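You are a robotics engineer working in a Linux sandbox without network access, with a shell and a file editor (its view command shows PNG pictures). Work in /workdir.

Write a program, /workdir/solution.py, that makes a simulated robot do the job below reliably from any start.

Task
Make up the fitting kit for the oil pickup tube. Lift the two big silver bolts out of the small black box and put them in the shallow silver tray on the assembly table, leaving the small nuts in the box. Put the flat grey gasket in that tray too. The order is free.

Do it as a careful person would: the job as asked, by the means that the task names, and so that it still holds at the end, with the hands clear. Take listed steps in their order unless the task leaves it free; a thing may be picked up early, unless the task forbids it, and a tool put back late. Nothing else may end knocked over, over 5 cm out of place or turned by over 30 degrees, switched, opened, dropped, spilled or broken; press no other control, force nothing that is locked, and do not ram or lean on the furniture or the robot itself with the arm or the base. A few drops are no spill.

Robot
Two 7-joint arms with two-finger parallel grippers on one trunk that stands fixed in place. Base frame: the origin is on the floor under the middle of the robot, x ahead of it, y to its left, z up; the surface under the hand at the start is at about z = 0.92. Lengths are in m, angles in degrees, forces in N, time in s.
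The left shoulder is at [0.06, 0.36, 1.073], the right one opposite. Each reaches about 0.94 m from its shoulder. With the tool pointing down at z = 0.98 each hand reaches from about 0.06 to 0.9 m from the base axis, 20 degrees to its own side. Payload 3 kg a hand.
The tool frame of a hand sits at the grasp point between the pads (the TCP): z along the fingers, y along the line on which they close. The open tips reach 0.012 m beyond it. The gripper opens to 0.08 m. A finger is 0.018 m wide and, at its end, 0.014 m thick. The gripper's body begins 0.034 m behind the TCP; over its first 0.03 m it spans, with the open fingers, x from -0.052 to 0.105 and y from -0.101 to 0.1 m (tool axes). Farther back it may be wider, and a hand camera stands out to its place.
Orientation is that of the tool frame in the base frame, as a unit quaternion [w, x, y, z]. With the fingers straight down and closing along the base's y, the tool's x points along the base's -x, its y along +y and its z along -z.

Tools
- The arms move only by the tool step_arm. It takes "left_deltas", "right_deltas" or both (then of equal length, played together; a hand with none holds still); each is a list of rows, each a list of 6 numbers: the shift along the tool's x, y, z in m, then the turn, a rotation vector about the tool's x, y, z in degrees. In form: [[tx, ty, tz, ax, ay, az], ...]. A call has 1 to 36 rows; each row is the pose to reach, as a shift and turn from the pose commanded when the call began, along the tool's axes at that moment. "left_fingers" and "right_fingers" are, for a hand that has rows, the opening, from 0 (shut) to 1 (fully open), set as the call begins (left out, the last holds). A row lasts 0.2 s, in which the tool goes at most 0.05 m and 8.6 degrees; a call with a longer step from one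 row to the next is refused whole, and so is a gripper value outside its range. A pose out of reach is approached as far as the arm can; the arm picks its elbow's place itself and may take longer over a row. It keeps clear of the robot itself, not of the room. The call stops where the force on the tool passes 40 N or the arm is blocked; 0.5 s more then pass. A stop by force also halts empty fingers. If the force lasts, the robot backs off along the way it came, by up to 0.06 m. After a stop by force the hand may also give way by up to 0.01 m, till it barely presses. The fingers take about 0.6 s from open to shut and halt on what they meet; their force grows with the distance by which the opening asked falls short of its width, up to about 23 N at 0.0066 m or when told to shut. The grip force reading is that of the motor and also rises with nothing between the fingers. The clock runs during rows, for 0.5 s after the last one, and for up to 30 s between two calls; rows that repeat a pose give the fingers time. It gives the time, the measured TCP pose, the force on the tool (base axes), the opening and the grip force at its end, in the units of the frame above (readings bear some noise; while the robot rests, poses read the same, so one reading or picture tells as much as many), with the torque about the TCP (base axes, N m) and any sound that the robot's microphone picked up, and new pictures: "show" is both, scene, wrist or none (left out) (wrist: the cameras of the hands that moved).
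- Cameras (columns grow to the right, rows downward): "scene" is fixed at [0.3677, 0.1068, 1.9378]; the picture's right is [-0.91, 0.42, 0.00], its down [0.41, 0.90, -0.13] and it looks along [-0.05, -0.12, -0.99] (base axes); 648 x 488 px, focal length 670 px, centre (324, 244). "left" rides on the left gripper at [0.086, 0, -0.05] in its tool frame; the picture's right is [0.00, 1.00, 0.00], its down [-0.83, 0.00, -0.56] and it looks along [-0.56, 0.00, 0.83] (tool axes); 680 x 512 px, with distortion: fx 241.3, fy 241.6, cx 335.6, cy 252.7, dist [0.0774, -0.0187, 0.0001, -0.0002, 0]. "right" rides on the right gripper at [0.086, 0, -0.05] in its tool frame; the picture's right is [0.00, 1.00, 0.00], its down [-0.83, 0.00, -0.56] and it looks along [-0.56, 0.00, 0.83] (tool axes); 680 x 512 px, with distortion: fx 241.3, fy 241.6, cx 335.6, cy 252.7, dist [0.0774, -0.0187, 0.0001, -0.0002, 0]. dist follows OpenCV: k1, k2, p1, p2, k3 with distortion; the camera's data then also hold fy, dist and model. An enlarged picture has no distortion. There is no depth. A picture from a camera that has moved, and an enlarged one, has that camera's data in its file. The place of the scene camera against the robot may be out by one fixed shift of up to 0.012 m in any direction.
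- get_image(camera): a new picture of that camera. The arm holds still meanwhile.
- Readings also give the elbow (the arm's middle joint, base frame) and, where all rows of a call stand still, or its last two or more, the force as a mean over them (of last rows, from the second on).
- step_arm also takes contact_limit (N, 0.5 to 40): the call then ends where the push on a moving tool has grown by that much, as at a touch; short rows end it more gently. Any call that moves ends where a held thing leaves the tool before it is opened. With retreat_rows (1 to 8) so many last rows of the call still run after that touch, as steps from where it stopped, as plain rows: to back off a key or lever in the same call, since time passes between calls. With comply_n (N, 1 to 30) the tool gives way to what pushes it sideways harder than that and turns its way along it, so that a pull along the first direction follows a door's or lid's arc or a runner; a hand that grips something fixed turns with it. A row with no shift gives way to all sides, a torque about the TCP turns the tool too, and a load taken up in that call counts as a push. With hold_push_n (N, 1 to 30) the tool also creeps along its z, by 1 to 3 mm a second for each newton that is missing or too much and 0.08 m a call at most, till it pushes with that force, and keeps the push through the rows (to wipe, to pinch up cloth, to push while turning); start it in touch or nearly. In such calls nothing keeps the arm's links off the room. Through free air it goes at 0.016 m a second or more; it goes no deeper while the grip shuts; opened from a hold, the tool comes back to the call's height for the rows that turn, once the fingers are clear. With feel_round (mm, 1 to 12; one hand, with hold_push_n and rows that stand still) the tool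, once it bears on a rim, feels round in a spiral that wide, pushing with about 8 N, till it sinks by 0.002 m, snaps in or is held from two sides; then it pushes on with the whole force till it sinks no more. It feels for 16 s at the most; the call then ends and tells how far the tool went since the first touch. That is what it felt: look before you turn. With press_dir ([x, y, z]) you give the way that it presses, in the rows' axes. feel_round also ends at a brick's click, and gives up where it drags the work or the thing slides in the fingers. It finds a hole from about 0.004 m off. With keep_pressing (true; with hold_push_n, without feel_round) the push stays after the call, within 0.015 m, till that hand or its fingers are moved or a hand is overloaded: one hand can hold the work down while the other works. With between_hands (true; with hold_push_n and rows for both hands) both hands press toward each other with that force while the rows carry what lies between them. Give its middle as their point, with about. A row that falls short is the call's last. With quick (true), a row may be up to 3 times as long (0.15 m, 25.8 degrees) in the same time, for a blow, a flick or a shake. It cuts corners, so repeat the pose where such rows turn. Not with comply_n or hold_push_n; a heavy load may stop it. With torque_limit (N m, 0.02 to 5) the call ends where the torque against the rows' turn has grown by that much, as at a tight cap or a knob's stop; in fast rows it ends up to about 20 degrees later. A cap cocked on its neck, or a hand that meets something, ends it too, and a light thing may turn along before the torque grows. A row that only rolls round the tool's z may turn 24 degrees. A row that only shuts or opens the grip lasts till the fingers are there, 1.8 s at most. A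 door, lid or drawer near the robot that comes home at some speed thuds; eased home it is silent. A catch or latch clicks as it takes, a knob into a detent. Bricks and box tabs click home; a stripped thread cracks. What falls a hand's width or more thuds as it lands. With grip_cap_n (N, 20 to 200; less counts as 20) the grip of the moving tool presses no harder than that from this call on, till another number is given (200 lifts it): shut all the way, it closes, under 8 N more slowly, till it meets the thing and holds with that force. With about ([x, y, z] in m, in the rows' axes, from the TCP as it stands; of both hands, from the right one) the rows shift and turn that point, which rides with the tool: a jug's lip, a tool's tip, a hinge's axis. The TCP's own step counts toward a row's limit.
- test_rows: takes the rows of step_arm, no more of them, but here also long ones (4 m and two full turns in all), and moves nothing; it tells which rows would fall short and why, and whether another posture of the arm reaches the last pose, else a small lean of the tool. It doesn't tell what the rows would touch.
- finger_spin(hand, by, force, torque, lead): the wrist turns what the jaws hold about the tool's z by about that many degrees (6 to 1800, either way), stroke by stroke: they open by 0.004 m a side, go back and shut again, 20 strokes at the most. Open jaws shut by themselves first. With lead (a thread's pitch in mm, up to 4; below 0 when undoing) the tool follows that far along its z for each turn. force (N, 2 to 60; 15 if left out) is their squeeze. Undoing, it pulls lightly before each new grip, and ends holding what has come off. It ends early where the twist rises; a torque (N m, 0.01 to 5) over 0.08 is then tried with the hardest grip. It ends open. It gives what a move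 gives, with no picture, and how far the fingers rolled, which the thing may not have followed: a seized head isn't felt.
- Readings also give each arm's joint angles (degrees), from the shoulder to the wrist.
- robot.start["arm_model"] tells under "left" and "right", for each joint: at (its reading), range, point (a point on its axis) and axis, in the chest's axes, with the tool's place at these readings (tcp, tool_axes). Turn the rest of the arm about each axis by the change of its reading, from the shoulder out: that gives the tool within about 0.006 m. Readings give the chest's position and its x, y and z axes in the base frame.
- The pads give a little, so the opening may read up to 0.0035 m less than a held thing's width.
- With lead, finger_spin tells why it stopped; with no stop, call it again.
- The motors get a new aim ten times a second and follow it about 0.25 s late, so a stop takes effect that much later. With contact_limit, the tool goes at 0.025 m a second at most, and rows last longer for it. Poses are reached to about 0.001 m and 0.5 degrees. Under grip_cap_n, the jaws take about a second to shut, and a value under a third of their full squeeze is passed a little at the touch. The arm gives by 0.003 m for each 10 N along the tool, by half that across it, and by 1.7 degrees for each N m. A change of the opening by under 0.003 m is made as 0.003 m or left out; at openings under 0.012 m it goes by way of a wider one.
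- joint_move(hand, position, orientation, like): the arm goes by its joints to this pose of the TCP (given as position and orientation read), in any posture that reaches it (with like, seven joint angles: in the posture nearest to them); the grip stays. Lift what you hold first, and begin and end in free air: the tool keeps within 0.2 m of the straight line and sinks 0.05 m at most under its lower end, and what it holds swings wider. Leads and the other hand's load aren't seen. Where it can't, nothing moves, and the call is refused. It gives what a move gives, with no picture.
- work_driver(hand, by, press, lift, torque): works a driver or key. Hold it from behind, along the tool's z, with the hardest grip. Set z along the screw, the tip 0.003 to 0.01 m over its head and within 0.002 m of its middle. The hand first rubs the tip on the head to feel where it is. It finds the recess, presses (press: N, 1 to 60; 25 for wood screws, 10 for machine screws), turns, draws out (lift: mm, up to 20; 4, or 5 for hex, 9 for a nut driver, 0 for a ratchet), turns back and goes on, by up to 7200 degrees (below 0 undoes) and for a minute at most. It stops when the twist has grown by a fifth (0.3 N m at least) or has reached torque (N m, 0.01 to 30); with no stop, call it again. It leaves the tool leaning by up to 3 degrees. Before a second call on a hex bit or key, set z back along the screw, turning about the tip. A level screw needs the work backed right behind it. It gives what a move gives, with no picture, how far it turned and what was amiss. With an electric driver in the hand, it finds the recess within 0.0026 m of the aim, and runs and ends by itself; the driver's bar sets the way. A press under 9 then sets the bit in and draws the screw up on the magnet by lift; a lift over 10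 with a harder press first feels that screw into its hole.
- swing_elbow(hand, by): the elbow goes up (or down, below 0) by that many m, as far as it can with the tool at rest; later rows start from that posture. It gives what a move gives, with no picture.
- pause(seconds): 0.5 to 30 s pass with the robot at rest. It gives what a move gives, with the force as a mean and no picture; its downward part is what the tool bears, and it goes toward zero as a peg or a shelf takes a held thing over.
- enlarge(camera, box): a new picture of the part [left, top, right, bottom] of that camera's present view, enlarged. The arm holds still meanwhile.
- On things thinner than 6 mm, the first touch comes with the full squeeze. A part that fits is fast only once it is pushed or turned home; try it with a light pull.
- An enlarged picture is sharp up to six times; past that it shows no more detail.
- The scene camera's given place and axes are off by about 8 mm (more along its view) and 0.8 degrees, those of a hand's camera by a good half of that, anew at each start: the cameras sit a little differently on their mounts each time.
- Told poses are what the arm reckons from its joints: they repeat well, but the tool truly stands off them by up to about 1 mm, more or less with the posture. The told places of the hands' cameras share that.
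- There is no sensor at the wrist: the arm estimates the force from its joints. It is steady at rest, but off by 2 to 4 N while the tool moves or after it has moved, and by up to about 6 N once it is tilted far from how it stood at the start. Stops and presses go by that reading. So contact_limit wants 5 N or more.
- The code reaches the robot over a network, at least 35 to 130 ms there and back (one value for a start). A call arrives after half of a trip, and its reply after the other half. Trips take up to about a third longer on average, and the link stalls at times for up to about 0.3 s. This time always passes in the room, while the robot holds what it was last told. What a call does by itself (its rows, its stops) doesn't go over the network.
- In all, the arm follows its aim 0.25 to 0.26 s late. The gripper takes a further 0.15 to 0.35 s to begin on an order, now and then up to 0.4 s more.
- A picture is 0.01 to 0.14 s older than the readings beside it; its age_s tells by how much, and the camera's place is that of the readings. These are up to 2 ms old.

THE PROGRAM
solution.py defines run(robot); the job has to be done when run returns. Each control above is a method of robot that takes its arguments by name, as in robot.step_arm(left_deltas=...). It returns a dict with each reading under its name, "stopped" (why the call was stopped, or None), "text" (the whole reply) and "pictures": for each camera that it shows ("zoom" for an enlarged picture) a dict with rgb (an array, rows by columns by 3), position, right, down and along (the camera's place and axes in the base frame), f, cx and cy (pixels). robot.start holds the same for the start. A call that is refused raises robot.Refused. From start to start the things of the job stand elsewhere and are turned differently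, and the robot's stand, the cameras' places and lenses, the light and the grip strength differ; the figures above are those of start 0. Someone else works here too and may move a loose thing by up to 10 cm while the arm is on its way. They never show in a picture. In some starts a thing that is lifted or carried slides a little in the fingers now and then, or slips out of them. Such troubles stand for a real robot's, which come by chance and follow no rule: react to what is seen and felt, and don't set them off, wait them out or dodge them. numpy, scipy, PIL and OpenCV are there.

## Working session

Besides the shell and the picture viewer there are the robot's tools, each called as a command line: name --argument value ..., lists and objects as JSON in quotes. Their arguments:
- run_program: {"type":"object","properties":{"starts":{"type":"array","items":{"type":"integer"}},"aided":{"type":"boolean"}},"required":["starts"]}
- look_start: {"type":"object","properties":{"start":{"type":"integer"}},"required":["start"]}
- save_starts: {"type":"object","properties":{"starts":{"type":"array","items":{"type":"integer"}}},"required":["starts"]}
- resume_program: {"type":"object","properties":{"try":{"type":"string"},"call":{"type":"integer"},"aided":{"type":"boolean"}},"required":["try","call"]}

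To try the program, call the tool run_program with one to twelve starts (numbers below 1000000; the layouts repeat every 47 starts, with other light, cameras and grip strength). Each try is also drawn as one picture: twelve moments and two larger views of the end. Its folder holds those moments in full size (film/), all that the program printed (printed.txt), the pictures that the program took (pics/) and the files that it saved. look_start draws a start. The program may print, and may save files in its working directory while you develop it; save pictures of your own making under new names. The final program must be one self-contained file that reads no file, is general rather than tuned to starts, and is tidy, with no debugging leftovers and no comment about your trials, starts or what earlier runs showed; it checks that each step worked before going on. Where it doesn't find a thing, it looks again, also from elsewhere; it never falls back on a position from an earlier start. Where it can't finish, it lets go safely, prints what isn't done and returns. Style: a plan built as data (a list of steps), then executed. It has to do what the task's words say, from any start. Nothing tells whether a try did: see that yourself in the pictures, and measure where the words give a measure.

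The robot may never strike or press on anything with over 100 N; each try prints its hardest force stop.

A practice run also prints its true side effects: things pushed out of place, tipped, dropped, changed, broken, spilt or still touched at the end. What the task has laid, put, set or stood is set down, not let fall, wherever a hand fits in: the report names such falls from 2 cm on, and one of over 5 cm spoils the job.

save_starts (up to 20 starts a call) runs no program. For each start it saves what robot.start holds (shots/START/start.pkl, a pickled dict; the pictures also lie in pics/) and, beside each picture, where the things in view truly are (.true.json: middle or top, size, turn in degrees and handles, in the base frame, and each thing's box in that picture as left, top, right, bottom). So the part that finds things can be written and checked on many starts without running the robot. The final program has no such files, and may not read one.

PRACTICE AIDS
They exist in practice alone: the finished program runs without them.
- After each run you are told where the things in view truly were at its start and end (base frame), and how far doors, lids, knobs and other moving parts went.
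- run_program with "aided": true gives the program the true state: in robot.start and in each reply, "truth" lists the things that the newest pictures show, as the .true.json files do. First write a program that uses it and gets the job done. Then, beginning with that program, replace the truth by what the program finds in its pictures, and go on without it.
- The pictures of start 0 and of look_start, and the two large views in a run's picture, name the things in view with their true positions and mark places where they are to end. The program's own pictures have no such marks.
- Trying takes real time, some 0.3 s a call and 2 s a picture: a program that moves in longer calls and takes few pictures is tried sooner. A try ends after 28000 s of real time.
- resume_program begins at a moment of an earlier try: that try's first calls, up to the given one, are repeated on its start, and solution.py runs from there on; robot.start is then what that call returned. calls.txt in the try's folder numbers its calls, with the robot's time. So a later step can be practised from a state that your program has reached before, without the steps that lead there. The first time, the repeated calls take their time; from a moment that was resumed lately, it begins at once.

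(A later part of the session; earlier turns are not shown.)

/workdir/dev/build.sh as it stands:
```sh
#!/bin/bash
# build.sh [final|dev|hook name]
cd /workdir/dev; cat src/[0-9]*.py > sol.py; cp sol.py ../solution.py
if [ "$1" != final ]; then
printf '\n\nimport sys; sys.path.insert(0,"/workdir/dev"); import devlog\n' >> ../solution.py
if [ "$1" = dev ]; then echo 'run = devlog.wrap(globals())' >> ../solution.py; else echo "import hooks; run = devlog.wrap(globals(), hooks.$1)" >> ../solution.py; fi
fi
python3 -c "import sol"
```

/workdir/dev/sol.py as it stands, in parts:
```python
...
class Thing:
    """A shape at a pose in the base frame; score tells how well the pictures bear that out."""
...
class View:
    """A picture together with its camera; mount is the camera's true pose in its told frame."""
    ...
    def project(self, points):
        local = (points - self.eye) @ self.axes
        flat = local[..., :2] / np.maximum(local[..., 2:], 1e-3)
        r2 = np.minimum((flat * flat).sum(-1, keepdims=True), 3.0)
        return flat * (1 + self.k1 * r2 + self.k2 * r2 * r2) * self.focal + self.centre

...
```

run_program --starts '[393531,552301,816442,44799,717230,383672,80007,241688,174480,572713,722550,379874]'

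```text
start 393531: the program ran to its end; ended at 164 s after 98 calls; force stops 0; side effects: none; picture: runs/028_start393531/film.png
truly, at the start (base frame, m): flange bolt middle [0.365, -0.03, 0.947], turned -90.0 degrees; parts tray middle [0.436, 0.183, 0.935], turned 46.0 degrees; flange bolt middle [0.315, 0.03, 0.947], turned -90.0 degrees; flange gasket middle [0.578, -0.2, 0.921], turned 119.0 degrees; nut middle [0.305, -0.035, 0.928], turned -90.0 degrees; nut middle [0.375, 0.035, 0.928], turned -90.0 degrees; nut middle [0.34, 0.0, 0.928], turned -90.0 degrees; seal bag middle [0.681, 0.094, 0.923], turned -90.0 degrees; dead blow mallet middle [0.734, 0.433, 0.951], turned -89.0 degrees; empty plastic bag middle [0.656, 0.012, 0.925], its own corners [[0.611, 0.058, 0.938], [0.587, 0.03, 0.923], [0.696, -0.044, 0.92], [0.725, -0.006, 0.922]], 71% lying open; sponge middle [0.535, 0.5, 0.936]; oil pickup tube middle [0.795, -0.073, 0.938], turned -90.0 degrees; parts tray middle [0.34, 0.0, 0.947], turned -90.0 degrees; long flange bolt middle [0.878, -0.149, 0.945], turned -56.0 degrees; lid middle [0.935, 0.293, 1.118], turned -115.0 degrees; long flange bolt middle [0.879, -0.133, 0.945], turned -67.0 degrees
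truly, at the end (base frame, m): flange bolt middle [0.425, 0.137, 0.947], turned -154.0 degrees; parts tray middle [0.436, 0.183, 0.935], turned 46.0 degrees; flange bolt middle [0.454, 0.237, 0.947], turned -82.0 degrees; flange gasket middle [0.43, 0.189, 0.925], turned -164.0 degrees; nut middle [0.305, -0.035, 0.928], turned -90.0 degrees; nut middle [0.375, 0.035, 0.928], turned -90.0 degrees; nut middle [0.34, 0.0, 0.928], turned -90.0 degrees; sponge middle [0.535, 0.5, 0.936]; piston middle [0.62, 0.62, 0.972], turned -70.0 degrees
The gasket and both bolts are in the tray.

start 552301: the program ran to its end; ended at 180 s after 106 calls; force stops 0; side effects: none; picture: runs/028_start552301/film.png
truly, at the start (base frame, m): flange bolt middle [0.465, -0.03, 0.947], turned -90.0 degrees; parts tray middle [0.536, 0.179, 0.935], turned -29.0 degrees; flange bolt middle [0.415, 0.03, 0.947], turned -90.0 degrees; flange gasket middle [0.778, -0.163, 0.921], turned -151.0 degrees; nut middle [0.405, -0.035, 0.928], turned -90.0 degrees; nut middle [0.475, 0.035, 0.928], turned -90.0 degrees; nut middle [0.44, 0.0, 0.928], turned -90.0 degrees; sponge middle [0.635, 0.5, 0.936]; parts tray middle [0.44, 0.0, 0.947], turned -90.0 degrees; dead blow mallet middle [0.834, 0.433, 0.951], turned -89.0 degrees; piston middle [0.72, 0.62, 0.972], turned -70.0 degrees; empty plastic bag middle [0.756, 0.012, 0.925], its own corners [[0.711, 0.058, 0.938], [0.687, 0.03, 0.923], [0.796, -0.044, 0.92], [0.825, -0.006, 0.922]], 71% lying open; seal bag middle [0.781, 0.094, 0.923], turned -90.0 degrees; fuel injector middle [0.625, 0.73, 0.995], turned -90.0 degrees
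truly, at the end (base frame, m): flange bolt middle [0.593, 0.177, 0.947], turned -55.0 degrees; parts tray middle [0.537, 0.18, 0.935], turned -29.0 degrees; flange bolt middle [0.506, 0.224, 0.947], turned -128.0 degrees; flange gasket middle [0.538, 0.18, 0.925], turned -27.0 degrees; nut middle [0.405, -0.035, 0.928], turned -90.0 degrees; nut middle [0.475, 0.035, 0.928], turned -90.0 degrees; nut middle [0.44, 0.0, 0.928], turned -90.0 degrees; sponge middle [0.635, 0.5, 0.936]; fuel injector middle [0.625, 0.73, 0.995], turned -90.0 degrees; piston middle [0.72, 0.62, 0.972], turned -70.0 degrees
The gasket and both bolts are in the tray.

start 816442: the program ran to its end; ended at 180 s after 106 calls; force stops 0; side effects: none; picture: runs/028_start816442/film.png
truly, at the start (base frame, m): flange bolt middle [0.365, 0.02, 0.947], turned -90.0 degrees; parts tray middle [0.544, -0.063, 0.935], turned -6.0 degrees; flange bolt middle [0.315, 0.08, 0.947], turned -90.0 degrees; flange gasket middle [0.678, -0.12, 0.921], turned 123.0 degrees; nut middle [0.375, 0.085, 0.928], turned -90.0 degrees; nut middle [0.34, 0.05, 0.928], turned -90.0 degrees; empty plastic bag middle [0.656, 0.062, 0.925], its own corners [[0.611, 0.108, 0.938], [0.587, 0.08, 0.923], [0.696, 0.006, 0.92], [0.725, 0.044, 0.922]], 71% lying open; seal bag middle [0.681, 0.144, 0.923], turned -90.0 degrees; parts tray middle [0.34, 0.05, 0.947], turned -90.0 degrees; oil pickup tube middle [0.795, -0.023, 0.938], turned -90.0 degrees; dead blow mallet middle [0.734, 0.483, 0.951], turned -89.0 degrees
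truly, at the end (base frame, m): flange bolt middle [0.596, -0.047, 0.947], turned -52.0 degrees; parts tray middle [0.544, -0.063, 0.935], turned -6.0 degrees; flange bolt middle [0.591, -0.093, 0.947], turned -147.0 degrees; flange gasket middle [0.544, -0.064, 0.925], turned 174.0 degrees; nut middle [0.375, 0.085, 0.928], turned -90.0 degrees; nut middle [0.34, 0.05, 0.928], turned -90.0 degrees; sponge middle [0.535, 0.55, 0.936]; piston middle [0.62, 0.67, 0.972], turned -70.0 degrees; fuel injector middle [0.525, 0.78, 0.995], turned -90.0 degrees
The gasket and both bolts are in the tray.

start 44799: the program ran to its end; ended at 175 s after 107 calls; force stops 0; side effects: none; picture: runs/028_start44799/film.png
truly, at the start (base frame, m): flange bolt middle [0.465, -0.03, 0.947], turned -90.0 degrees; parts tray middle [0.544, -0.15, 0.935], turned 7.0 degrees; flange bolt middle [0.415, 0.03, 0.947], turned -90.0 degrees; flange gasket middle [0.768, -0.098, 0.921], turned -76.0 degrees; nut middle [0.405, -0.035, 0.928], turned -90.0 degrees; nut middle [0.475, 0.035, 0.928], turned -90.0 degrees; nut middle [0.44, 0.0, 0.928], turned -90.0 degrees; seal bag middle [0.781, 0.094, 0.923], turned -90.0 degrees; empty plastic bag middle [0.756, 0.012, 0.925], its own corners [[0.711, 0.058, 0.938], [0.687, 0.03, 0.923], [0.796, -0.044, 0.92], [0.825, -0.006, 0.922]], 71% lying open; parts tray middle [0.44, 0.0, 0.947], turned -90.0 degrees; dead blow mallet middle [0.834, 0.433, 0.951], turned -89.0 degrees
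truly, at the end (base frame, m): flange bolt middle [0.508, -0.178, 0.947], turned -40.0 degrees; parts tray middle [0.545, -0.149, 0.935], turned 7.0 degrees; flange bolt middle [0.592, -0.127, 0.947], turned -107.0 degrees; flange gasket middle [0.542, -0.141, 0.925], turned -22.0 degrees; nut middle [0.405, -0.035, 0.928], turned -90.0 degrees; nut middle [0.475, 0.035, 0.928], turned -90.0 degrees; nut middle [0.44, 0.0, 0.928], turned -90.0 degrees; sponge middle [0.635, 0.5, 0.936]; piston middle [0.72, 0.62, 0.972], turned -70.0 degrees
The gasket and both bolts are in the tray.

start 717230: the program ran to its end; ended at 156 s after 97 calls; force stops 0; side effects: none; picture: runs/028_start717230/film.png
truly, at the start (base frame, m): flange bolt middle [0.415, -0.03, 0.947], turned -90.0 degrees; parts tray middle [0.58, 0.005, 0.935], turned -97.0 degrees; flange bolt middle [0.365, 0.03, 0.947], turned -90.0 degrees; flange gasket middle [0.563, -0.194, 0.921], turned 74.0 degrees; nut middle [0.355, -0.035, 0.928], turned -90.0 degrees; nut middle [0.425, 0.035, 0.928], turned -90.0 degrees; nut middle [0.39, 0.0, 0.928], turned -90.0 degrees; parts tray middle [0.39, 0.0, 0.947], turned -90.0 degrees; seal bag middle [0.731, 0.094, 0.923], turned -90.0 degrees; empty plastic bag middle [0.706, 0.012, 0.925], its own corners [[0.662, 0.059, 0.938], [0.639, 0.031, 0.924], [0.746, -0.044, 0.92], [0.775, -0.006, 0.922]], 72% lying open
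truly, at the end (base frame, m): flange bolt middle [0.61, 0.044, 0.947], turned -121.0 degrees; parts tray middle [0.581, 0.005, 0.935], turned -97.0 degrees; flange bolt middle [0.552, -0.041, 0.947], turned -141.0 degrees; flange gasket middle [0.573, 0.006, 0.925], turned 114.0 degrees; nut middle [0.355, -0.035, 0.928], turned -90.0 degrees; nut middle [0.425, 0.035, 0.928], turned -90.0 degrees; nut middle [0.39, 0.0, 0.928], turned -90.0 degrees; sponge middle [0.585, 0.5, 0.936]; piston middle [0.67, 0.62, 0.972], turned -70.0 degrees; tappet middle [0.657, 0.71, 0.947], turned -90.0 degrees
The gasket and both bolts are in the tray.

start 383672: the program ran to its end; ended at 230 s after 135 calls; force stops 0; side effects: none; picture: runs/028_start383672/film.png
truly, at the start (base frame, m): flange bolt middle [0.465, 0.02, 0.947], turned -90.0 degrees; parts tray middle [0.61, 0.03, 0.935], turned 0.0 degrees; flange bolt middle [0.415, 0.08, 0.947], turned -90.0 degrees; flange gasket middle [0.598, -0.094, 0.921], turned -82.0 degrees; nut middle [0.405, 0.015, 0.928], turned -90.0 degrees; nut middle [0.475, 0.085, 0.928], turned -90.0 degrees; nut middle [0.44, 0.05, 0.928], turned -90.0 degrees; parts tray middle [0.44, 0.05, 0.947], turned -90.0 degrees; seal bag middle [0.781, 0.144, 0.923], turned -90.0 degrees; empty plastic bag middle [0.755, 0.062, 0.925], its own corners [[0.71, 0.11, 0.938], [0.689, 0.081, 0.924], [0.796, 0.005, 0.92], [0.826, 0.045, 0.922]], 74% lying open; sponge middle [0.635, 0.55, 0.936]; dead blow mallet middle [0.834, 0.483, 0.951], turned -89.0 degrees; oil pickup tube middle [0.895, -0.023, 0.938], turned -90.0 degrees
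truly, at the end (base frame, m): flange bolt middle [0.589, 0.004, 0.947], turned -59.0 degrees; parts tray middle [0.609, 0.029, 0.935], turned 0.0 degrees; flange bolt middle [0.558, 0.028, 0.947], turned -155.0 degrees; flange gasket middle [0.62, 0.039, 0.925], turned -30.0 degrees; nut middle [0.405, 0.015, 0.928], turned -90.0 degrees; nut middle [0.475, 0.085, 0.928], turned -90.0 degrees; nut middle [0.44, 0.05, 0.928], turned -90.0 degrees; sponge middle [0.635, 0.55, 0.936]
The gasket and both bolts are in the tray.

start 80007: the program ran to its end; ended at 171 s after 97 calls; force stops 0; side effects: none; picture: runs/028_start80007/film.png
truly, at the start (base frame, m): flange bolt middle [0.415, -0.03, 0.947], turned -90.0 degrees; parts tray middle [0.592, -0.144, 0.935], turned 20.0 degrees; flange bolt middle [0.365, 0.03, 0.947], turned -90.0 degrees; flange gasket middle [0.746, -0.195, 0.921], turned -58.0 degrees; nut middle [0.355, -0.035, 0.928], turned -90.0 degrees; nut middle [0.425, 0.035, 0.928], turned -90.0 degrees; nut middle [0.39, 0.0, 0.928], turned -90.0 degrees; parts tray middle [0.39, 0.0, 0.947], turned -90.0 degrees; empty plastic bag middle [0.706, 0.012, 0.925], its own corners [[0.661, 0.058, 0.938], [0.637, 0.03, 0.923], [0.746, -0.044, 0.92], [0.775, -0.006, 0.922]], 71% lying open; seal bag middle [0.731, 0.094, 0.923], turned -90.0 degrees
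truly, at the end (base frame, m): flange bolt middle [0.554, -0.186, 0.947], turned -110.0 degrees; parts tray middle [0.592, -0.144, 0.935], turned 20.0 degrees; flange bolt middle [0.648, -0.149, 0.947], turned -69.0 degrees; flange gasket middle [0.594, -0.144, 0.925], turned 21.0 degrees; nut middle [0.355, -0.035, 0.928], turned -90.0 degrees; nut middle [0.425, 0.035, 0.928], turned -90.0 degrees; nut middle [0.39, 0.0, 0.928], turned -90.0 degrees; sponge middle [0.585, 0.5, 0.936]; piston middle [0.67, 0.62, 0.972], turned -70.0 degrees; tappet middle [0.657, 0.71, 0.947], turned -90.0 degrees
The gasket and both bolts are in the tray.

start 241688: the program ran to its end; ended at 183 s after 106 calls; force stops 0; side effects: none; picture: runs/028_start241688/film.png
truly, at the start (base frame, m): flange bolt middle [0.415, 0.02, 0.947], turned -90.0 degrees; parts tray middle [0.585, -0.121, 0.935], turned -108.0 degrees; flange bolt middle [0.365, 0.08, 0.947], turned -90.0 degrees; flange gasket middle [0.728, -0.135, 0.921], turned -23.0 degrees; nut middle [0.355, 0.015, 0.928], turned -90.0 degrees; nut middle [0.425, 0.085, 0.928], turned -90.0 degrees; nut middle [0.39, 0.05, 0.928], turned -90.0 degrees; empty plastic bag middle [0.706, 0.062, 0.925], its own corners [[0.661, 0.108, 0.938], [0.637, 0.08, 0.923], [0.746, 0.006, 0.92], [0.775, 0.044, 0.922]], 71% lying open; seal bag middle [0.731, 0.144, 0.923], turned -90.0 degrees; parts tray middle [0.39, 0.05, 0.947], turned -90.0 degrees; oil pickup tube middle [0.845, -0.023, 0.938], turned -90.0 degrees; dead blow mallet middle [0.784, 0.483, 0.951], turned -89.0 degrees; long flange bolt middle [0.931, -0.034, 0.945], turned -37.0 degrees; long flange bolt middle [0.929, -0.052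, 0.945], turned -76.0 degrees; flange bolt middle [0.964, 0.051, 0.938], turned -52.0 degrees; flange bolt middle [0.963, 0.036, 0.938], turned -48.0 degrees
truly, at the end (base frame, m): flange bolt middle [0.548, -0.162, 0.947], turned -63.0 degrees; parts tray middle [0.586, -0.121, 0.935], turned -108.0 degrees; flange bolt middle [0.619, -0.098, 0.947], turned -163.0 degrees; flange gasket middle [0.577, -0.119, 0.925], turned -78.0 degrees; nut middle [0.355, 0.015, 0.928], turned -90.0 degrees; nut middle [0.425, 0.085, 0.928], turned -90.0 degrees; nut middle [0.39, 0.05, 0.928], turned -90.0 degrees
The gasket and both bolts are in the tray.

start 174480: the program ran to its end; ended at 264 s after 160 calls; force stops 0; side effects: none; picture: runs/028_start174480/film.png
truly, at the start (base frame, m): flange bolt middle [0.365, 0.02, 0.947], turned -90.0 degrees; parts tray middle [0.517, 0.198, 0.935], turned -95.0 degrees; flange bolt middle [0.315, 0.08, 0.947], turned -90.0 degrees; flange gasket middle [0.571, -0.127, 0.921], turned -21.0 degrees; nut middle [0.305, 0.015, 0.928], turned -90.0 degrees; nut middle [0.375, 0.085, 0.928], turned -90.0 degrees; nut middle [0.34, 0.05, 0.928], turned -90.0 degrees; dead blow mallet middle [0.734, 0.483, 0.951], turned -89.0 degrees; sponge middle [0.535, 0.55, 0.936]; seal bag middle [0.681, 0.144, 0.923], turned -90.0 degrees; oil pickup tube middle [0.795, -0.023, 0.938], turned -90.0 degrees; lid middle [0.935, 0.343, 1.118], turned -115.0 degrees; empty plastic bag middle [0.656, 0.062, 0.925], its own corners [[0.611, 0.108, 0.938], [0.587, 0.08, 0.923], [0.696, 0.006, 0.92], [0.725, 0.044, 0.922]], 71% lying open; piston middle [0.62, 0.67, 0.972], turned -70.0 degrees; long flange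 bolt middle [0.878, -0.099, 0.945], turned -56.0 degrees; long flange bolt middle [0.879, -0.083, 0.945], turned -67.0 degrees
truly, at the end (base frame, m): flange bolt middle [0.531, 0.145, 0.947], turned -65.0 degrees; parts tray middle [0.518, 0.197, 0.935], turned -95.0 degrees; flange bolt middle [0.498, 0.238, 0.947], turned -151.0 degrees; flange gasket middle [0.527, 0.208, 0.925], turned -123.0 degrees; nut middle [0.305, 0.015, 0.928], turned -90.0 degrees; nut middle [0.375, 0.085, 0.928], turned -90.0 degrees; nut middle [0.34, 0.05, 0.928], turned -90.0 degrees; sponge middle [0.535, 0.55, 0.936]; piston middle [0.62, 0.67, 0.972], turned -70.0 degrees; tappet middle [0.607, 0.76, 0.947], turned -90.0 degrees
put the gasket in the tray: the gasket doesn't slide far enough over the table's edge
The gasket and both bolts are in the tray.

start 572713: the program ran to its end; ended at 172 s after 107 calls; force stops 0; side effects: none; picture: runs/028_start572713/film.png
truly, at the start (base frame, m): flange bolt middle [0.415, -0.03, 0.947], turned -90.0 degrees; parts tray middle [0.536, -0.179, 0.935], turned 164.0 degrees; flange bolt middle [0.365, 0.03, 0.947], turned -90.0 degrees; flange gasket middle [0.703, -0.145, 0.921], turned 8.0 degrees; nut middle [0.355, -0.035, 0.928], turned -90.0 degrees; nut middle [0.425, 0.035, 0.928], turned -90.0 degrees; nut middle [0.39, 0.0, 0.928], turned -90.0 degrees; seal bag middle [0.731, 0.094, 0.923], turned -90.0 degrees; empty plastic bag middle [0.706, 0.012, 0.925], its own corners [[0.661, 0.058, 0.938], [0.637, 0.03, 0.923], [0.746, -0.044, 0.92], [0.775, -0.006, 0.922]], 71% lying open; parts tray middle [0.39, 0.0, 0.947], turned -90.0 degrees; dead blow mallet middle [0.784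, 0.433, 0.951], turned -89.0 degrees; oil pickup tube middle [0.845, -0.073, 0.938], turned -90.0 degrees
truly, at the end (base frame, m): flange bolt middle [0.489, -0.191, 0.947], turned -77.0 degrees; parts tray middle [0.535, -0.18, 0.935], turned 164.0 degrees; flange bolt middle [0.587, -0.179, 0.947], turned -100.0 degrees; flange gasket middle [0.538, -0.171, 0.925], turned 134.0 degrees; nut middle [0.355, -0.035, 0.928], turned -90.0 degrees; nut middle [0.425, 0.035, 0.928], turned -90.0 degrees; nut middle [0.39, 0.0, 0.928], turned -90.0 degrees; sponge middle [0.585, 0.5, 0.936]; piston middle [0.67, 0.62, 0.972], turned -70.0 degrees
The gasket and both bolts are in the tray.

start 722550: the program ran to its end; ended at 160 s after 98 calls; force stops 0; side effects: none; picture: runs/028_start722550/film.png
truly, at the start (base frame, m): flange bolt middle [0.365, -0.08, 0.947], turned -90.0 degrees; parts tray middle [0.548, -0.165, 0.935], turned 51.0 degrees; flange bolt middle [0.315, -0.02, 0.947], turned -90.0 degrees; flange gasket middle [0.677, -0.243, 0.921], turned -91.0 degrees; nut middle [0.305, -0.085, 0.928], turned -90.0 degrees; nut middle [0.375, -0.015, 0.928], turned -90.0 degrees; nut middle [0.34, -0.05, 0.928], turned -90.0 degrees; seal bag middle [0.681, 0.044, 0.923], turned -90.0 degrees; empty plastic bag middle [0.656, -0.038, 0.925], its own corners [[0.611, 0.008, 0.938], [0.587, -0.02, 0.923], [0.696, -0.094, 0.92], [0.725, -0.056, 0.922]], 71% lying open; dead blow mallet middle [0.734, 0.383, 0.951], turned -89.0 degrees; lid middle [0.935, 0.243, 1.118], turned -115.0 degrees; water bottle middle [0.935, 0.243, 1.021], turned -115.0 degrees; oil pickup tube middle [0.795, -0.123, 0.938], turned -90.0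 degrees; flange bolt middle [0.914, -0.049, 0.938], turned -52.0 degrees; flange bolt middle [0.913, -0.064, 0.938], turned -48.0 degrees; thick flange bolt middle [0.964, 0.08, 0.935], turned -47.0 degrees
truly, at the end (base frame, m): flange bolt middle [0.599, -0.142, 0.947], turned -84.0 degrees; parts tray middle [0.549, -0.165, 0.935], turned 51.0 degrees; flange bolt middle [0.536, -0.22, 0.947], turned -79.0 degrees; flange gasket middle [0.548, -0.165, 0.925], turned 51.0 degrees; nut middle [0.305, -0.085, 0.928], turned -90.0 degrees; nut middle [0.375, -0.015, 0.928], turned -90.0 degrees; nut middle [0.34, -0.05, 0.928], turned -90.0 degrees; sponge middle [0.535, 0.45, 0.936]; fuel injector middle [0.525, 0.68, 0.995], turned -90.0 degrees; piston middle [0.62, 0.57, 0.972], turned -70.0 degrees; tappet middle [0.607, 0.66, 0.947], turned -90.0 degrees; tappet middle [0.611, 0.705, 0.947], turned -90.0 degrees; tappet middle [0.615, 0.75, 0.947], turned -90.0 degrees
The gasket and both bolts are in the tray.

start 379874: the program ran to its end; ended at 173 s after 106 calls; force stops 0; side effects: none; picture: runs/028_start379874/film.png
truly, at the start (base frame, m): flange bolt middle [0.415, -0.03, 0.947], turned -90.0 degrees; parts tray middle [0.56, -0.02, 0.935], turned 0.0 degrees; flange bolt middle [0.365, 0.03, 0.947], turned -90.0 degrees; flange gasket middle [0.642, -0.162, 0.921], turned -76.0 degrees; nut middle [0.355, -0.035, 0.928], turned -90.0 degrees; nut middle [0.425, 0.035, 0.928], turned -90.0 degrees; nut middle [0.39, 0.0, 0.928], turned -90.0 degrees; seal bag middle [0.731, 0.094, 0.923], turned -90.0 degrees; empty plastic bag middle [0.705, 0.012, 0.925], its own corners [[0.66, 0.059, 0.938], [0.639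, 0.031, 0.924], [0.746, -0.045, 0.92], [0.776, -0.006, 0.922]], 74% lying open; dead blow mallet middle [0.784, 0.433, 0.951], turned -89.0 degrees; lid middle [0.985, 0.293, 1.118], turned -115.0 degrees; water bottle middle [0.985, 0.293, 1.021], turned -115.0 degrees; parts tray middle [0.39, 0.0, 0.947], turned -90.0 degrees; oil pickup tube middle [0.845, -0.073, 0.938], turned -90.0 degrees; sponge middle [0.585, 0.5, 0.936]; flange bolt middle [0.964, 0.001, 0.938], turned -52.0 degrees
truly, at the end (base frame, m): flange bolt middle [0.52, -0.041, 0.947], turned -60.0 degrees; parts tray middle [0.562, -0.017, 0.935], turned 0.0 degrees; flange bolt middle [0.612, -0.004, 0.947], turned -130.0 degrees; flange gasket middle [0.561, -0.01, 0.925], turned -30.0 degrees; nut middle [0.355, -0.035, 0.928], turned -90.0 degrees; nut middle [0.425, 0.035, 0.928], turned -90.0 degrees; nut middle [0.39, 0.0, 0.928], turned -90.0 degrees; sponge middle [0.585, 0.5, 0.936]; piston middle [0.67, 0.62, 0.972], turned -70.0 degrees
The gasket and both bolts are in the tray.
```

```bash
cd /workdir/dev; cp ../solution.py solution_028.py; ./build.sh dev
```

```text
(no output)
```

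run_program --starts '[174480,383672]' --aided true

```text
start 174480: the program ran to its end; ended at 202 s after 121 calls; force stops 0; side effects: none; picture: runs/029_start174480/film.png
truly, at the start (base frame, m): flange bolt middle [0.365, 0.02, 0.947], turned -90.0 degrees; parts tray middle [0.517, 0.198, 0.935], turned -95.0 degrees; flange bolt middle [0.315, 0.08, 0.947], turned -90.0 degrees; flange gasket middle [0.571, -0.127, 0.921], turned -21.0 degrees; nut middle [0.305, 0.015, 0.928], turned -90.0 degrees; nut middle [0.375, 0.085, 0.928], turned -90.0 degrees; nut middle [0.34, 0.05, 0.928], turned -90.0 degrees; dead blow mallet middle [0.734, 0.483, 0.951], turned -89.0 degrees; sponge middle [0.535, 0.55, 0.936]; seal bag middle [0.681, 0.144, 0.923], turned -90.0 degrees; oil pickup tube middle [0.795, -0.023, 0.938], turned -90.0 degrees; lid middle [0.935, 0.343, 1.118], turned -115.0 degrees; empty plastic bag middle [0.656, 0.062, 0.925], its own corners [[0.611, 0.108, 0.938], [0.587, 0.08, 0.923], [0.696, 0.006, 0.92], [0.725, 0.044, 0.922]], 71% lying open; piston middle [0.62, 0.67, 0.972], turned -70.0 degrees; long flange bolt middle [0.878, -0.099, 0.945], turned -56.0 degrees; long flange bolt middle [0.879, -0.083, 0.945], turned -67.0 degrees
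truly, at the end (base frame, m): flange bolt middle [0.544, 0.247, 0.947], turned -100.0 degrees; parts tray middle [0.515, 0.198, 0.935], turned -95.0 degrees; flange bolt middle [0.496, 0.251, 0.947], turned -100.0 degrees; flange gasket middle [0.515, 0.199, 0.925], turned -95.0 degrees; nut middle [0.305, 0.015, 0.928], turned -90.0 degrees; nut middle [0.375, 0.085, 0.928], turned -90.0 degrees; nut middle [0.34, 0.05, 0.928], turned -90.0 degrees; sponge middle [0.535, 0.55, 0.936]; piston middle [0.62, 0.67, 0.972], turned -70.0 degrees; tappet middle [0.607, 0.76, 0.947], turned -90.0 degrees
The gasket and both bolts are in the tray.

start 383672: the program ran to its end; ended at 234 s after 135 calls; force stops 0; side effects: none; picture: runs/029_start383672/film.png
truly, at the start (base frame, m): flange bolt middle [0.465, 0.02, 0.947], turned -90.0 degrees; parts tray middle [0.61, 0.03, 0.935], turned 0.0 degrees; flange bolt middle [0.415, 0.08, 0.947], turned -90.0 degrees; flange gasket middle [0.598, -0.094, 0.921], turned -82.0 degrees; nut middle [0.405, 0.015, 0.928], turned -90.0 degrees; nut middle [0.475, 0.085, 0.928], turned -90.0 degrees; nut middle [0.44, 0.05, 0.928], turned -90.0 degrees; parts tray middle [0.44, 0.05, 0.947], turned -90.0 degrees; seal bag middle [0.781, 0.144, 0.923], turned -90.0 degrees; empty plastic bag middle [0.755, 0.062, 0.925], its own corners [[0.71, 0.11, 0.938], [0.689, 0.081, 0.924], [0.796, 0.005, 0.92], [0.826, 0.045, 0.922]], 74% lying open; sponge middle [0.635, 0.55, 0.936]; dead blow mallet middle [0.834, 0.483, 0.951], turned -89.0 degrees; oil pickup tube middle [0.895, -0.023, 0.938], turned -90.0 degrees
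truly, at the end (base frame, m): flange bolt middle [0.57, 0.014, 0.947], turned -90.0 degrees; parts tray middle [0.61, 0.03, 0.935], turned 0.0 degrees; flange bolt middle [0.602, 0.005, 0.947], turned 171.0 degrees; flange gasket middle [0.62, 0.039, 0.925], turned -30.0 degrees; nut middle [0.405, 0.015, 0.928], turned -90.0 degrees; nut middle [0.475, 0.085, 0.928], turned -90.0 degrees; nut middle [0.44, 0.05, 0.928], turned -90.0 degrees; sponge middle [0.635, 0.55, 0.936]
The gasket and both bolts are in the tray.
```

```bash
cd /workdir/dev; ./build.sh final; for s in 174480 383672; do echo == $s; sed -n '/table_edge/,/overhang/p' ../runs/029_start$s/log.txt | sed -E 's/[BXT]\[[^ ]* ?//g; s/ +/ /g' | cut -c1-150 | head -62; done
```

```text
== 174480
 > table_edge [pic7 pic8] [ 0.571 -0.1285 0.92 ] [0.517,0.192,0.92]/85/0:0.50 = [0.531,-0.1931,0.92]/-0/0:0.82 (3.1s)
 > slide_route [0.571,-0.1285,0.92]/159/0:0.71 = 10 to [0.5707,-0.1902,0.9200]/90 (0.1s)
 > sliding_stance [right left] = r [0.5710,-0.1285,0.9337]/69 (6, '[0.5709,-0.1599,0.9337]/1') open 0.028 merit 6.2738 (0.0s)
18 33.4 r 8 [0.5712, -0.1288, 1.0304] j7 -43.8 F [0.4, -2.8, -0.5] w 0.0799 0.0 
19 38.0 r 6 [0.5714, -0.129, 1.0302] j7 -43.7 F [1.1, -3.4, -1.2] w 0.0281 0.0 
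20 39.2 r 3 [0.5706, -0.1288, 0.9946] j7 -43.1 F [1.3, -1.3, 1.8] w 0.0281 0.0 
21 PIC 9 right G[0.571,-0.127,0.921]/-21/0 
 > confirm gasket pic9 = True [0.5714,-0.1285,0.92]/159/0:0.82 (0.1s)
22 PIC 10 right G[0.571,-0.127,0.921]/-21/0 
23 43.6 r 19 c [0.5711, -0.1284, 0.9339] j7 -42.5 F [-1.2, -1.0, 3.2] w 0.0281 0.1 row 17 (right hand): the force on the tool changed by as mu
24 45.2 r 5 [0.5719, -0.1279, 0.9336] j7 -42.5 F [-5.8, -3.1, 18.7] w 0.0281 0.0 
25 48.6 r 14 [0.5718, -0.158, 0.9337] j7 20.9 F [-1.3, 3.4, 14.1] w 0.0281 0.7 
 > slide_route [0.5718,-0.1583,0.92]/91/0:0.82 = 6 to [0.5717,-0.1902,0.9200]/90 (0.1s)
 > sliding_stance [right left] = r [0.5718,-0.1583,0.9337]/1 (6, '[0.5717,-0.1902,0.9337]/-0') open 0.028 merit 6.2999 (0.0s)
26 50.7 r 7 [0.5718, -0.1602, 1.0223] j7 20.1 F [0.9, -1.6, -1.1] w 0.0281 0.1 
27 51.5 r 1 [0.5713, -0.1578, 1.03] j7 20.8 F [-0.3, -0.5, -1.6] w 0.0281 0.0 
28 53.3 r 6 [0.5713, -0.1577, 1.03] j7 20.8 F [-0.3, -0.3, -1.5] w 0.0281 0.1 
29 54.5 r 3 [0.5719, -0.159, 0.9953] j7 20.2 F [-0.4, -0.2, -1.4] w 0.0281 0.0 
30 PIC 11 right G[0.572,-0.158,0.921]/-87/0 
 > confirm gasket pic11 = True [0.5715,-0.1586,0.92]/92/0:0.76 (0.1s)
31 PIC 12 right G[0.572,-0.158,0.921]/-87/0 
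32 59.5 r 20 c [0.5724, -0.1579, 0.9339] j7 19.6 F [-0.4, -0.8, 0.3] w 0.0281 0.2 row 19 (right hand): the force on the tool changed by as mu
33 61.1 r 5 [0.5722, -0.1574, 0.9336] j7 19.7 F [-3.7, -1.1, 15.9] w 0.0281 0.1 
34 62.8 r 6 [0.5726, -0.1863, 0.9334] j7 18.6 F [-0.7, 2.9, 13.9] w 0.0281 0.1 
 > overhang_stance right [0.5717,-0.187,0.92]/90/0:0.76 [0.5713,-0.1917,0.92]/-0/0:0.67 = r [0.5718,-0.2117,0.9215]/90 open 0.050 merit 0.0030 (0.0s)
== 383672
 > table_edge [pic7 pic8] [ 0.5993 -0.0938 0.92 ] [0.611,0.0305,0.92]/-0/0:0.46 = [0.5593,-0.1901,0.92]/-0/0:0.79 (3.3s)
 > slide_route [0.5993,-0.0938,0.92]/98/0:0.62 = 15 to [0.5993,-0.1871,0.9200]/90 (0.1s)
 > sliding_stance [right left] = r [0.5993,-0.0938,0.9337]/8 (10, '[0.5993,-0.1533,0.9337]/8') open 0.028 merit 10.2946 (0.0s)
18 31.8 r 7 [0.5991, -0.0935, 1.0305] j7 18.9 F [-0.5, -1.5, -0.5] w 0.0801 0.0 
19 35.6 r 6 [0.5994, -0.0935, 1.0302] j7 19.0 F [-0.2, -0.1, -0.3] w 0.0271 0.0 
20 36.8 r 3 [0.5992, -0.0945, 0.9949] j7 19.9 F [1.0, -0.2, -0.4] w 0.0271 0.1 
21 PIC 9 right G[0.598,-0.094,0.921]/-82/0 
 > confirm gasket pic9 = True [0.5986,-0.0945,0.92]/98/0:0.79 (0.1s)
22 PIC 10 right G[0.598,-0.094,0.921]/-82/0 
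23 42.1 r 20 c [0.5995, -0.0936, 0.9341] j7 20.6 F [2.5, -0.2, -1.0] w 0.0271 0.0 row 20 (right hand): the force on the tool changed by as mu
24 43.8 r 5 [0.5995, -0.0936, 0.9338] j7 20.6 F [0.4, -1.6, 13.3] w 0.0271 0.1 
25 46.8 r 12 [0.6004, -0.1506, 0.9337] j7 14.1 F [1.4, 4.8, 11.2] w 0.0266 0.1 
 > slide_route [0.5996,-0.1515,0.92]/98/0:0.79 = 7 to [0.5995,-0.1871,0.9200]/90 (0.1s)
 > sliding_stance [right left] = r [0.5996,-0.1515,0.9337]/8 (7, '[0.5995,-0.1871,0.9337]/-0') open 0.028 merit 7.2999 (0.0s)
26 48.9 r 7 [0.6001, -0.1535, 1.0223] j7 13.4 F [-1.7, -0.6, -2.3] w 0.0271 0.2 
27 49.7 r 1 [0.5991, -0.151, 1.0295] j7 14.0 F [2.8, -2.0, -0.9] w 0.0271 0.1 
28 51.5 r 6 [0.5991, -0.1511, 1.0295] j7 14.0 F [2.9, -2.0, -0.9] w 0.0271 0.0 
29 52.7 r 3 [0.5995, -0.1516, 0.9953] j7 13.2 F [0.7, -0.4, 0.1] w 0.0271 0.1 
30 PIC 11 right G[0.598,-0.152,0.921]/-82/0 
 > confirm gasket pic11 = True [0.5985,-0.1526,0.92]/98/0:0.75 (0.2s)
31 PIC 12 right G[0.598,-0.152,0.921]/-82/0 
32 58.0 r 20 c [0.5992, -0.1527, 0.9341] j7 13.6 F [3.0, -0.8, -1.0] w 0.0271 0.1 row 20 (right hand): the force on the tool changed by as mu
33 59.6 r 5 [0.5994, -0.1526, 0.9338] j7 13.9 F [0.2, -2.1, 13.8] w 0.0271 0.8 
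34 62.0 r 9 [0.6001, -0.1856, 0.9335] j7 18.6 F [0.3, 2.2, 12.8] w 0.0271 0.2 
 > overhang_stance right [0.5994,-0.1854,0.92]/90/0:0.75 [0.5985,-0.1912,0.92]/-0/0:0.73 = r [0.5993,-0.2112,0.9215]/90 open 0.050 merit 0.0030 (0.0s)
```

```bash
cd /workdir/dev; for s in 174480 383672; do echo == $s; sed -n '/overhang/,/leaving/p' ../runs/029_start$s/log.txt | sed -E 's/[BXT]\[[^ ]* ?//g; s/ +/ /g; s/ j7 [^ ]*//; s/ merit.*//; s/row ([0-9]+).*/row \1/' | grep -vE '1\.0[0-9]*\]|0\.99[0-9]*\]' | cut -c1-150 | head -48; done; sed -n 24,100p ../runs/028_start174480/calls.txt | cut -c1-140 | head -8
```

```text
== 174480
 > overhang_stance right [0.5717,-0.187,0.92]/90/0:0.76 [0.5713,-0.1917,0.92]/-0/0:0.67 = r [0.5718,-0.2117,0.9215]/90 open 0.050
39 PIC 13 right G[0.572,-0.187,0.921]/-90/1 
 > confirm gasket pic13 = True [0.5734,-0.1891,0.92]/90/0:0.71 (0.2s)
 > slide_route [0.5734,-0.1891,0.92]/90/0:0.71 = 3 to [0.5734,-0.1968,0.9200]/90 (0.1s)
 > sliding_stance [right left] = r [0.5734,-0.1891,0.9337]/180 (3, '[0.5734,-0.1968,0.9337]/180') open 0.028
44 PIC 14 right G[0.572,-0.187,0.921]/-90/1 
 > confirm gasket pic14 = True [0.5741,-0.1873,0.92]/90/0:0.73 (0.2s)
45 PIC 15 right G[0.572,-0.187,0.921]/-90/1 
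46 85.2 r 20 c [0.5748, -0.1874, 0.9337] F [-0.4, -2.3, -0.2] w 0.0271 0.1 row 19
47 86.8 r 5 [0.5755, -0.187, 0.9334] F [-2.0, -4.9, 15.4] w 0.0271 0.0 
48 87.8 r 2 [0.5746, -0.1891, 0.9334] F [1.2, 1.5, 13.8] w 0.0271 1.6 
 > overhang_stance right [0.5739,-0.189,0.92]/90/0:0.73 [0.5741,-0.1951,0.92]/-0/0:0.69 = r [0.5738,-0.2151,0.9215]/90 open 0.050
53 PIC 16 right G[0.571,-0.191,0.921]/-91/2 
 > confirm gasket pic16 = True [0.5715,-0.1929,0.92]/89/0:0.58 (0.1s)
54 100.5 r 16 c [0.5715, -0.2189, 0.922] F [1.3, -0.8, 0.0] w 0.0502 0.0 
55 102.9 r 9 c [0.5708, -0.2058, 0.9217] F [1.9, -0.7, 0.4] w 0.0502 0.1 
56 103.7 r 1 [0.5715, -0.2069, 0.9219] F [1.3, -0.7, 0.6] w 0.0502 0.1 
57 106.5 r 6 [0.5715, -0.2069, 0.9219] F [1.1, -0.8, 0.6] w 0.037 16.4 
 > leaving_stance right = r [0.5158,0.1780,0.9362]/85 open 0.045
== 383672
 > overhang_stance right [0.5994,-0.1854,0.92]/90/0:0.75 [0.5985,-0.1912,0.92]/-0/0:0.73 = r [0.5993,-0.2112,0.9215]/90 open 0.050
39 PIC 13 right G[0.599,-0.186,0.921]/-90/1 
 > confirm gasket pic13 = True [0.5984,-0.1854,0.92]/90/0:0.65 (0.2s)
 > slide_route [0.5984,-0.1854,0.92]/90/0:0.65 = 3 to [0.5984,-0.1951,0.9200]/90 (0.1s)
 > sliding_stance [right left] = r [0.5984,-0.1854,0.9337]/-0 (3, '[0.5984,-0.1951,0.9337]/0') open 0.028
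44 PIC 14 right G[0.599,-0.186,0.921]/-90/1 
 > confirm gasket pic14 = True [0.5991,-0.1864,0.92]/89/0:0.71 (0.2s)
45 PIC 15 right G[0.599,-0.186,0.921]/-90/1 
46 84.7 r 20 c [0.5998, -0.1866, 0.9341] F [2.1, -1.8, -0.7] w 0.0271 0.0 row 20
47 86.3 r 5 [0.6001, -0.1864, 0.9336] F [0.1, -5.0, 14.3] w 0.0271 0.1 
48 87.3 r 2 [0.5998, -0.1855, 0.9335] F [4.0, 1.6, 14.5] w 0.0271 0.1 
 > overhang_stance right [0.5991,-0.1853,0.92]/89/0:0.71 [0.5991,-0.1912,0.92]/0/0:0.71 = r [0.5988,-0.2112,0.9215]/89 open 0.050
53 PIC 16 right G[0.597,-0.187,0.921]/-90/0 
 > confirm gasket pic16 = True [0.597,-0.1874,0.92]/89/0:0.65 (0.3s)
 > slide_route [0.597,-0.1874,0.92]/89/0:0.65 = 3 to [0.5970,-0.1951,0.9200]/90 (0.1s)
 > sliding_stance [right left] = r [0.5970,-0.1874,0.9337]/179 (3, '[0.5970,-0.1951,0.9337]/180') open 0.028
58 PIC 17 right G[0.597,-0.187,0.921]/-90/0 
 > confirm gasket pic17 = True [0.5973,-0.1885,0.92]/90/0:0.74 (0.1s)
59 PIC 18 right G[0.597,-0.187,0.921]/-90/0 
60 110.5 r 20 c [0.5968, -0.188, 0.934] F [-0.4, 0.1, -0.2] w 0.0271 0.1 row 20
61 112.1 r 5 [0.5975, -0.1885, 0.9335] F [-3.4, -0.6, 13.8] w 0.0271 0.1 
62 113.1 r 2 [0.5976, -0.19, 0.9336] F [0.9, 6.1, 11.4] w 0.0271 0.0 
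 > overhang_stance right [0.5981,-0.1904,0.92]/91/0:0.74 [0.5974,-0.1957,0.92]/0/0:0.69 = r [0.5985,-0.2157,0.9215]/-89 open 0.050
68 PIC 19 right G[0.597,-0.191,0.921]/-89/2 
 > confirm gasket pic19 = True [0.5981,-0.1918,0.92]/91/0:0.61 (0.2s)
69 131.4 r 16 c [0.5989, -0.2175, 0.9214] F [1.1, -1.1, -0.7] w 0.0499 0.0 
70 133.8 r 9 c [0.598, -0.2046, 0.9212] F [0.5, -2.4, 0.3] w 0.0499 0.1 
71 134.6 r 1 [0.5981, -0.2046, 0.9214] F [1.3, -1.4, 0.3] w 0.0499 0.0 
72 137.2 r 6 [0.5982, -0.2051, 0.9214] F [1.5, -1.3, 0.7] w 0.0367 18.6 
 > leaving_stance right = r [0.6325,0.0318,0.9362]/-30 open 0.045
24 43.8 s step_arm
25 47.2 s step_arm
26 49.3 s step_arm
27 50.1 s step_arm
28 51.9 s step_arm
29 53.1 s step_arm
30 53.1 s enlarge
31 53.4 s enlarge
```

```bash
cd /workdir/dev; cat pk.py; cat > t9.py <<'E'
import sol as g,pickle,cv2,numpy as np,sys
def load(run):
    P=pickle.load(open(f'/workdir/runs/{run}/pics.pkl','rb'));return P
def view(p):
    q=dict(p['pic']);q['rgb']=cv2.imdecode(q['rgb'],1);return g.View(q,g.Thing(None,*p['err'])),q['rgb']
if __name__=='__main__':
    o=[]
    for run,ids in (('029_start174480',(11,13,14)),('029_start383672',(11,13,17))):
        P=load(run);row=[]
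        for i in ids:
            v,im=view(P[i]);im=im[...,::-1].copy()
            x=[t for t in P[i]['truth'] if t['name']=='flange gasket'][0]['centre'][0]
            for y,c in((-.191,(0,255,0)),(-.195,(0,0,255)),(-.2,(255,0,0))):
                for dx in(-.06,-.04,.04,.06): cv2.circle(im,tuple(np.round(v.project(np.array([x+dx,y,.92]))).astype(int)),2,c,-1)
            row.append(cv2.resize(im,(660,500)))
        o.append(np.hstack(row))
    cv2.imwrite('m.png',np.vstack(o))
E
python3 t9.py; cd ../runs; for d in 02[0-9]_start*; do [ -f $d/log.txt ] && grep -E "^[0-9]+ [0-9.]+ [rl] (9|10) c" $d/log.txt | grep -E "0\.92[12]" | grep row | head -1 | awk -v d=$d '{print d,$6,$7,$8,$12,$13,$14}'; done | head -20
```

```text
import pickle,sys,cv2,numpy as np,glob
sys.path.insert(0,'/workdir/dev')
from sol import *
def load(d):
    P=pickle.load(open(f'/workdir/runs/{d}/pics.pkl','rb'))
    return P
def view(p):
    q=dict(p['pic']);q['rgb']=cv2.imdecode(q['rgb'],1);e=p['err'];v=View(q,Thing(None,*e) if len(e)==2 else Thing(None,np.array(e),np.eye(3)));v.bgr=q['rgb'][...,::-1].copy();return v
def true(p,what):
    o=[]
    for t in p['truth'] or []:
        n=t['name']
        if what=='tray' and n=='parts tray' and t['size'][0]>.15: o.append(Thing(TRAY,at_height(t['centre'],TABLE_Z),turn('z',t['yaw'])))
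        if what=='box' and n=='parts tray' and t['size'][0]<.15: o.append(Thing(BOX,at_height(t['centre'],TABLE_Z),turn('z',t['yaw'])))
        if what=='gasket' and n=='flange gasket': o.append(Thing(GASKET,at_height(t['centre'],t['foot_top_z'][0]),turn('z',t['yaw'])))
    return o[0] if o else None
def draw(v,pts,col=(0,0,255),r=1):
    for x,y in v.project(pts): cv2.circle(v.bgr,(int(round(x)),int(round(y))),r,col,-1)
def sheet(ims,cols,w):
    ims=[cv2.resize(i,(w,w*3//4),interpolation=cv2.INTER_AREA) for i in ims]
    while len(ims)%cols: ims.append(ims[0]*0)
    cv2.imwrite('/workdir/dev/m.png',np.vstack([np.hstack(ims[i:i+cols]) for i in range(0,len(ims),cols)]))
020_start25 [0.7425, -0.2546, 0.9219] [-2.3, -2.5, -0.6]
020_start27 [0.628, -0.3049, 0.9215] [0.9, -0.7, 2.1]
020_start28 [0.6987, -0.2577, 0.9218] [0.4, -2.1, 1.5]
021_start0 [0.5768, -0.2542, 0.9213] [-0.4, -1.7, -0.7]
021_start2 [0.5796, -0.2541, 0.9214] [1.3, -0.2, -0.7]
022_start0 [0.5771, -0.254, 0.9216] [0.5, -3.6, -1.9]
022_start2 [0.5783, -0.254, 0.9216] [0.1, -0.4, -0.8]
023_start25 [0.743, -0.254, 0.9219] [0.1, -2.1, -2.1]
023_start26 [0.8043, -0.2549, 0.9212] [0.6, -1.2, 1.2]
023_start31 [0.6749, -0.2052, 0.9217] [-0.3, -0.2, -1.8]
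023_start4 [0.7775, -0.2548, 0.9217] [0.1, -1.3, 0.4]
023_start8 [0.7678, -0.2542, 0.9217] [-0.2, -1.8, -1.9]
024_start22 [0.6547, -0.2541, 0.9216] [-0.3, -1.9, -1.1]
024_start25 [0.7408, -0.2541, 0.9211] [0.1, -2.7, -0.2]
024_start26 [0.8071, -0.2542, 0.9222] [0.4, -2.6, 1.2]
025_start18 [0.7035, -0.2536, 0.9219] [-0.4, -4.3, 1.5]
025_start25 [0.7423, -0.2543, 0.9211] [0.4, -0.8, -0.1]
026_start18 [0.6734, -0.2537, 0.9218] [0.5, -3.4, 0.9]
026_start25 [0.7414, -0.2545, 0.9211] [0.6, -2.3, -0.1]
```

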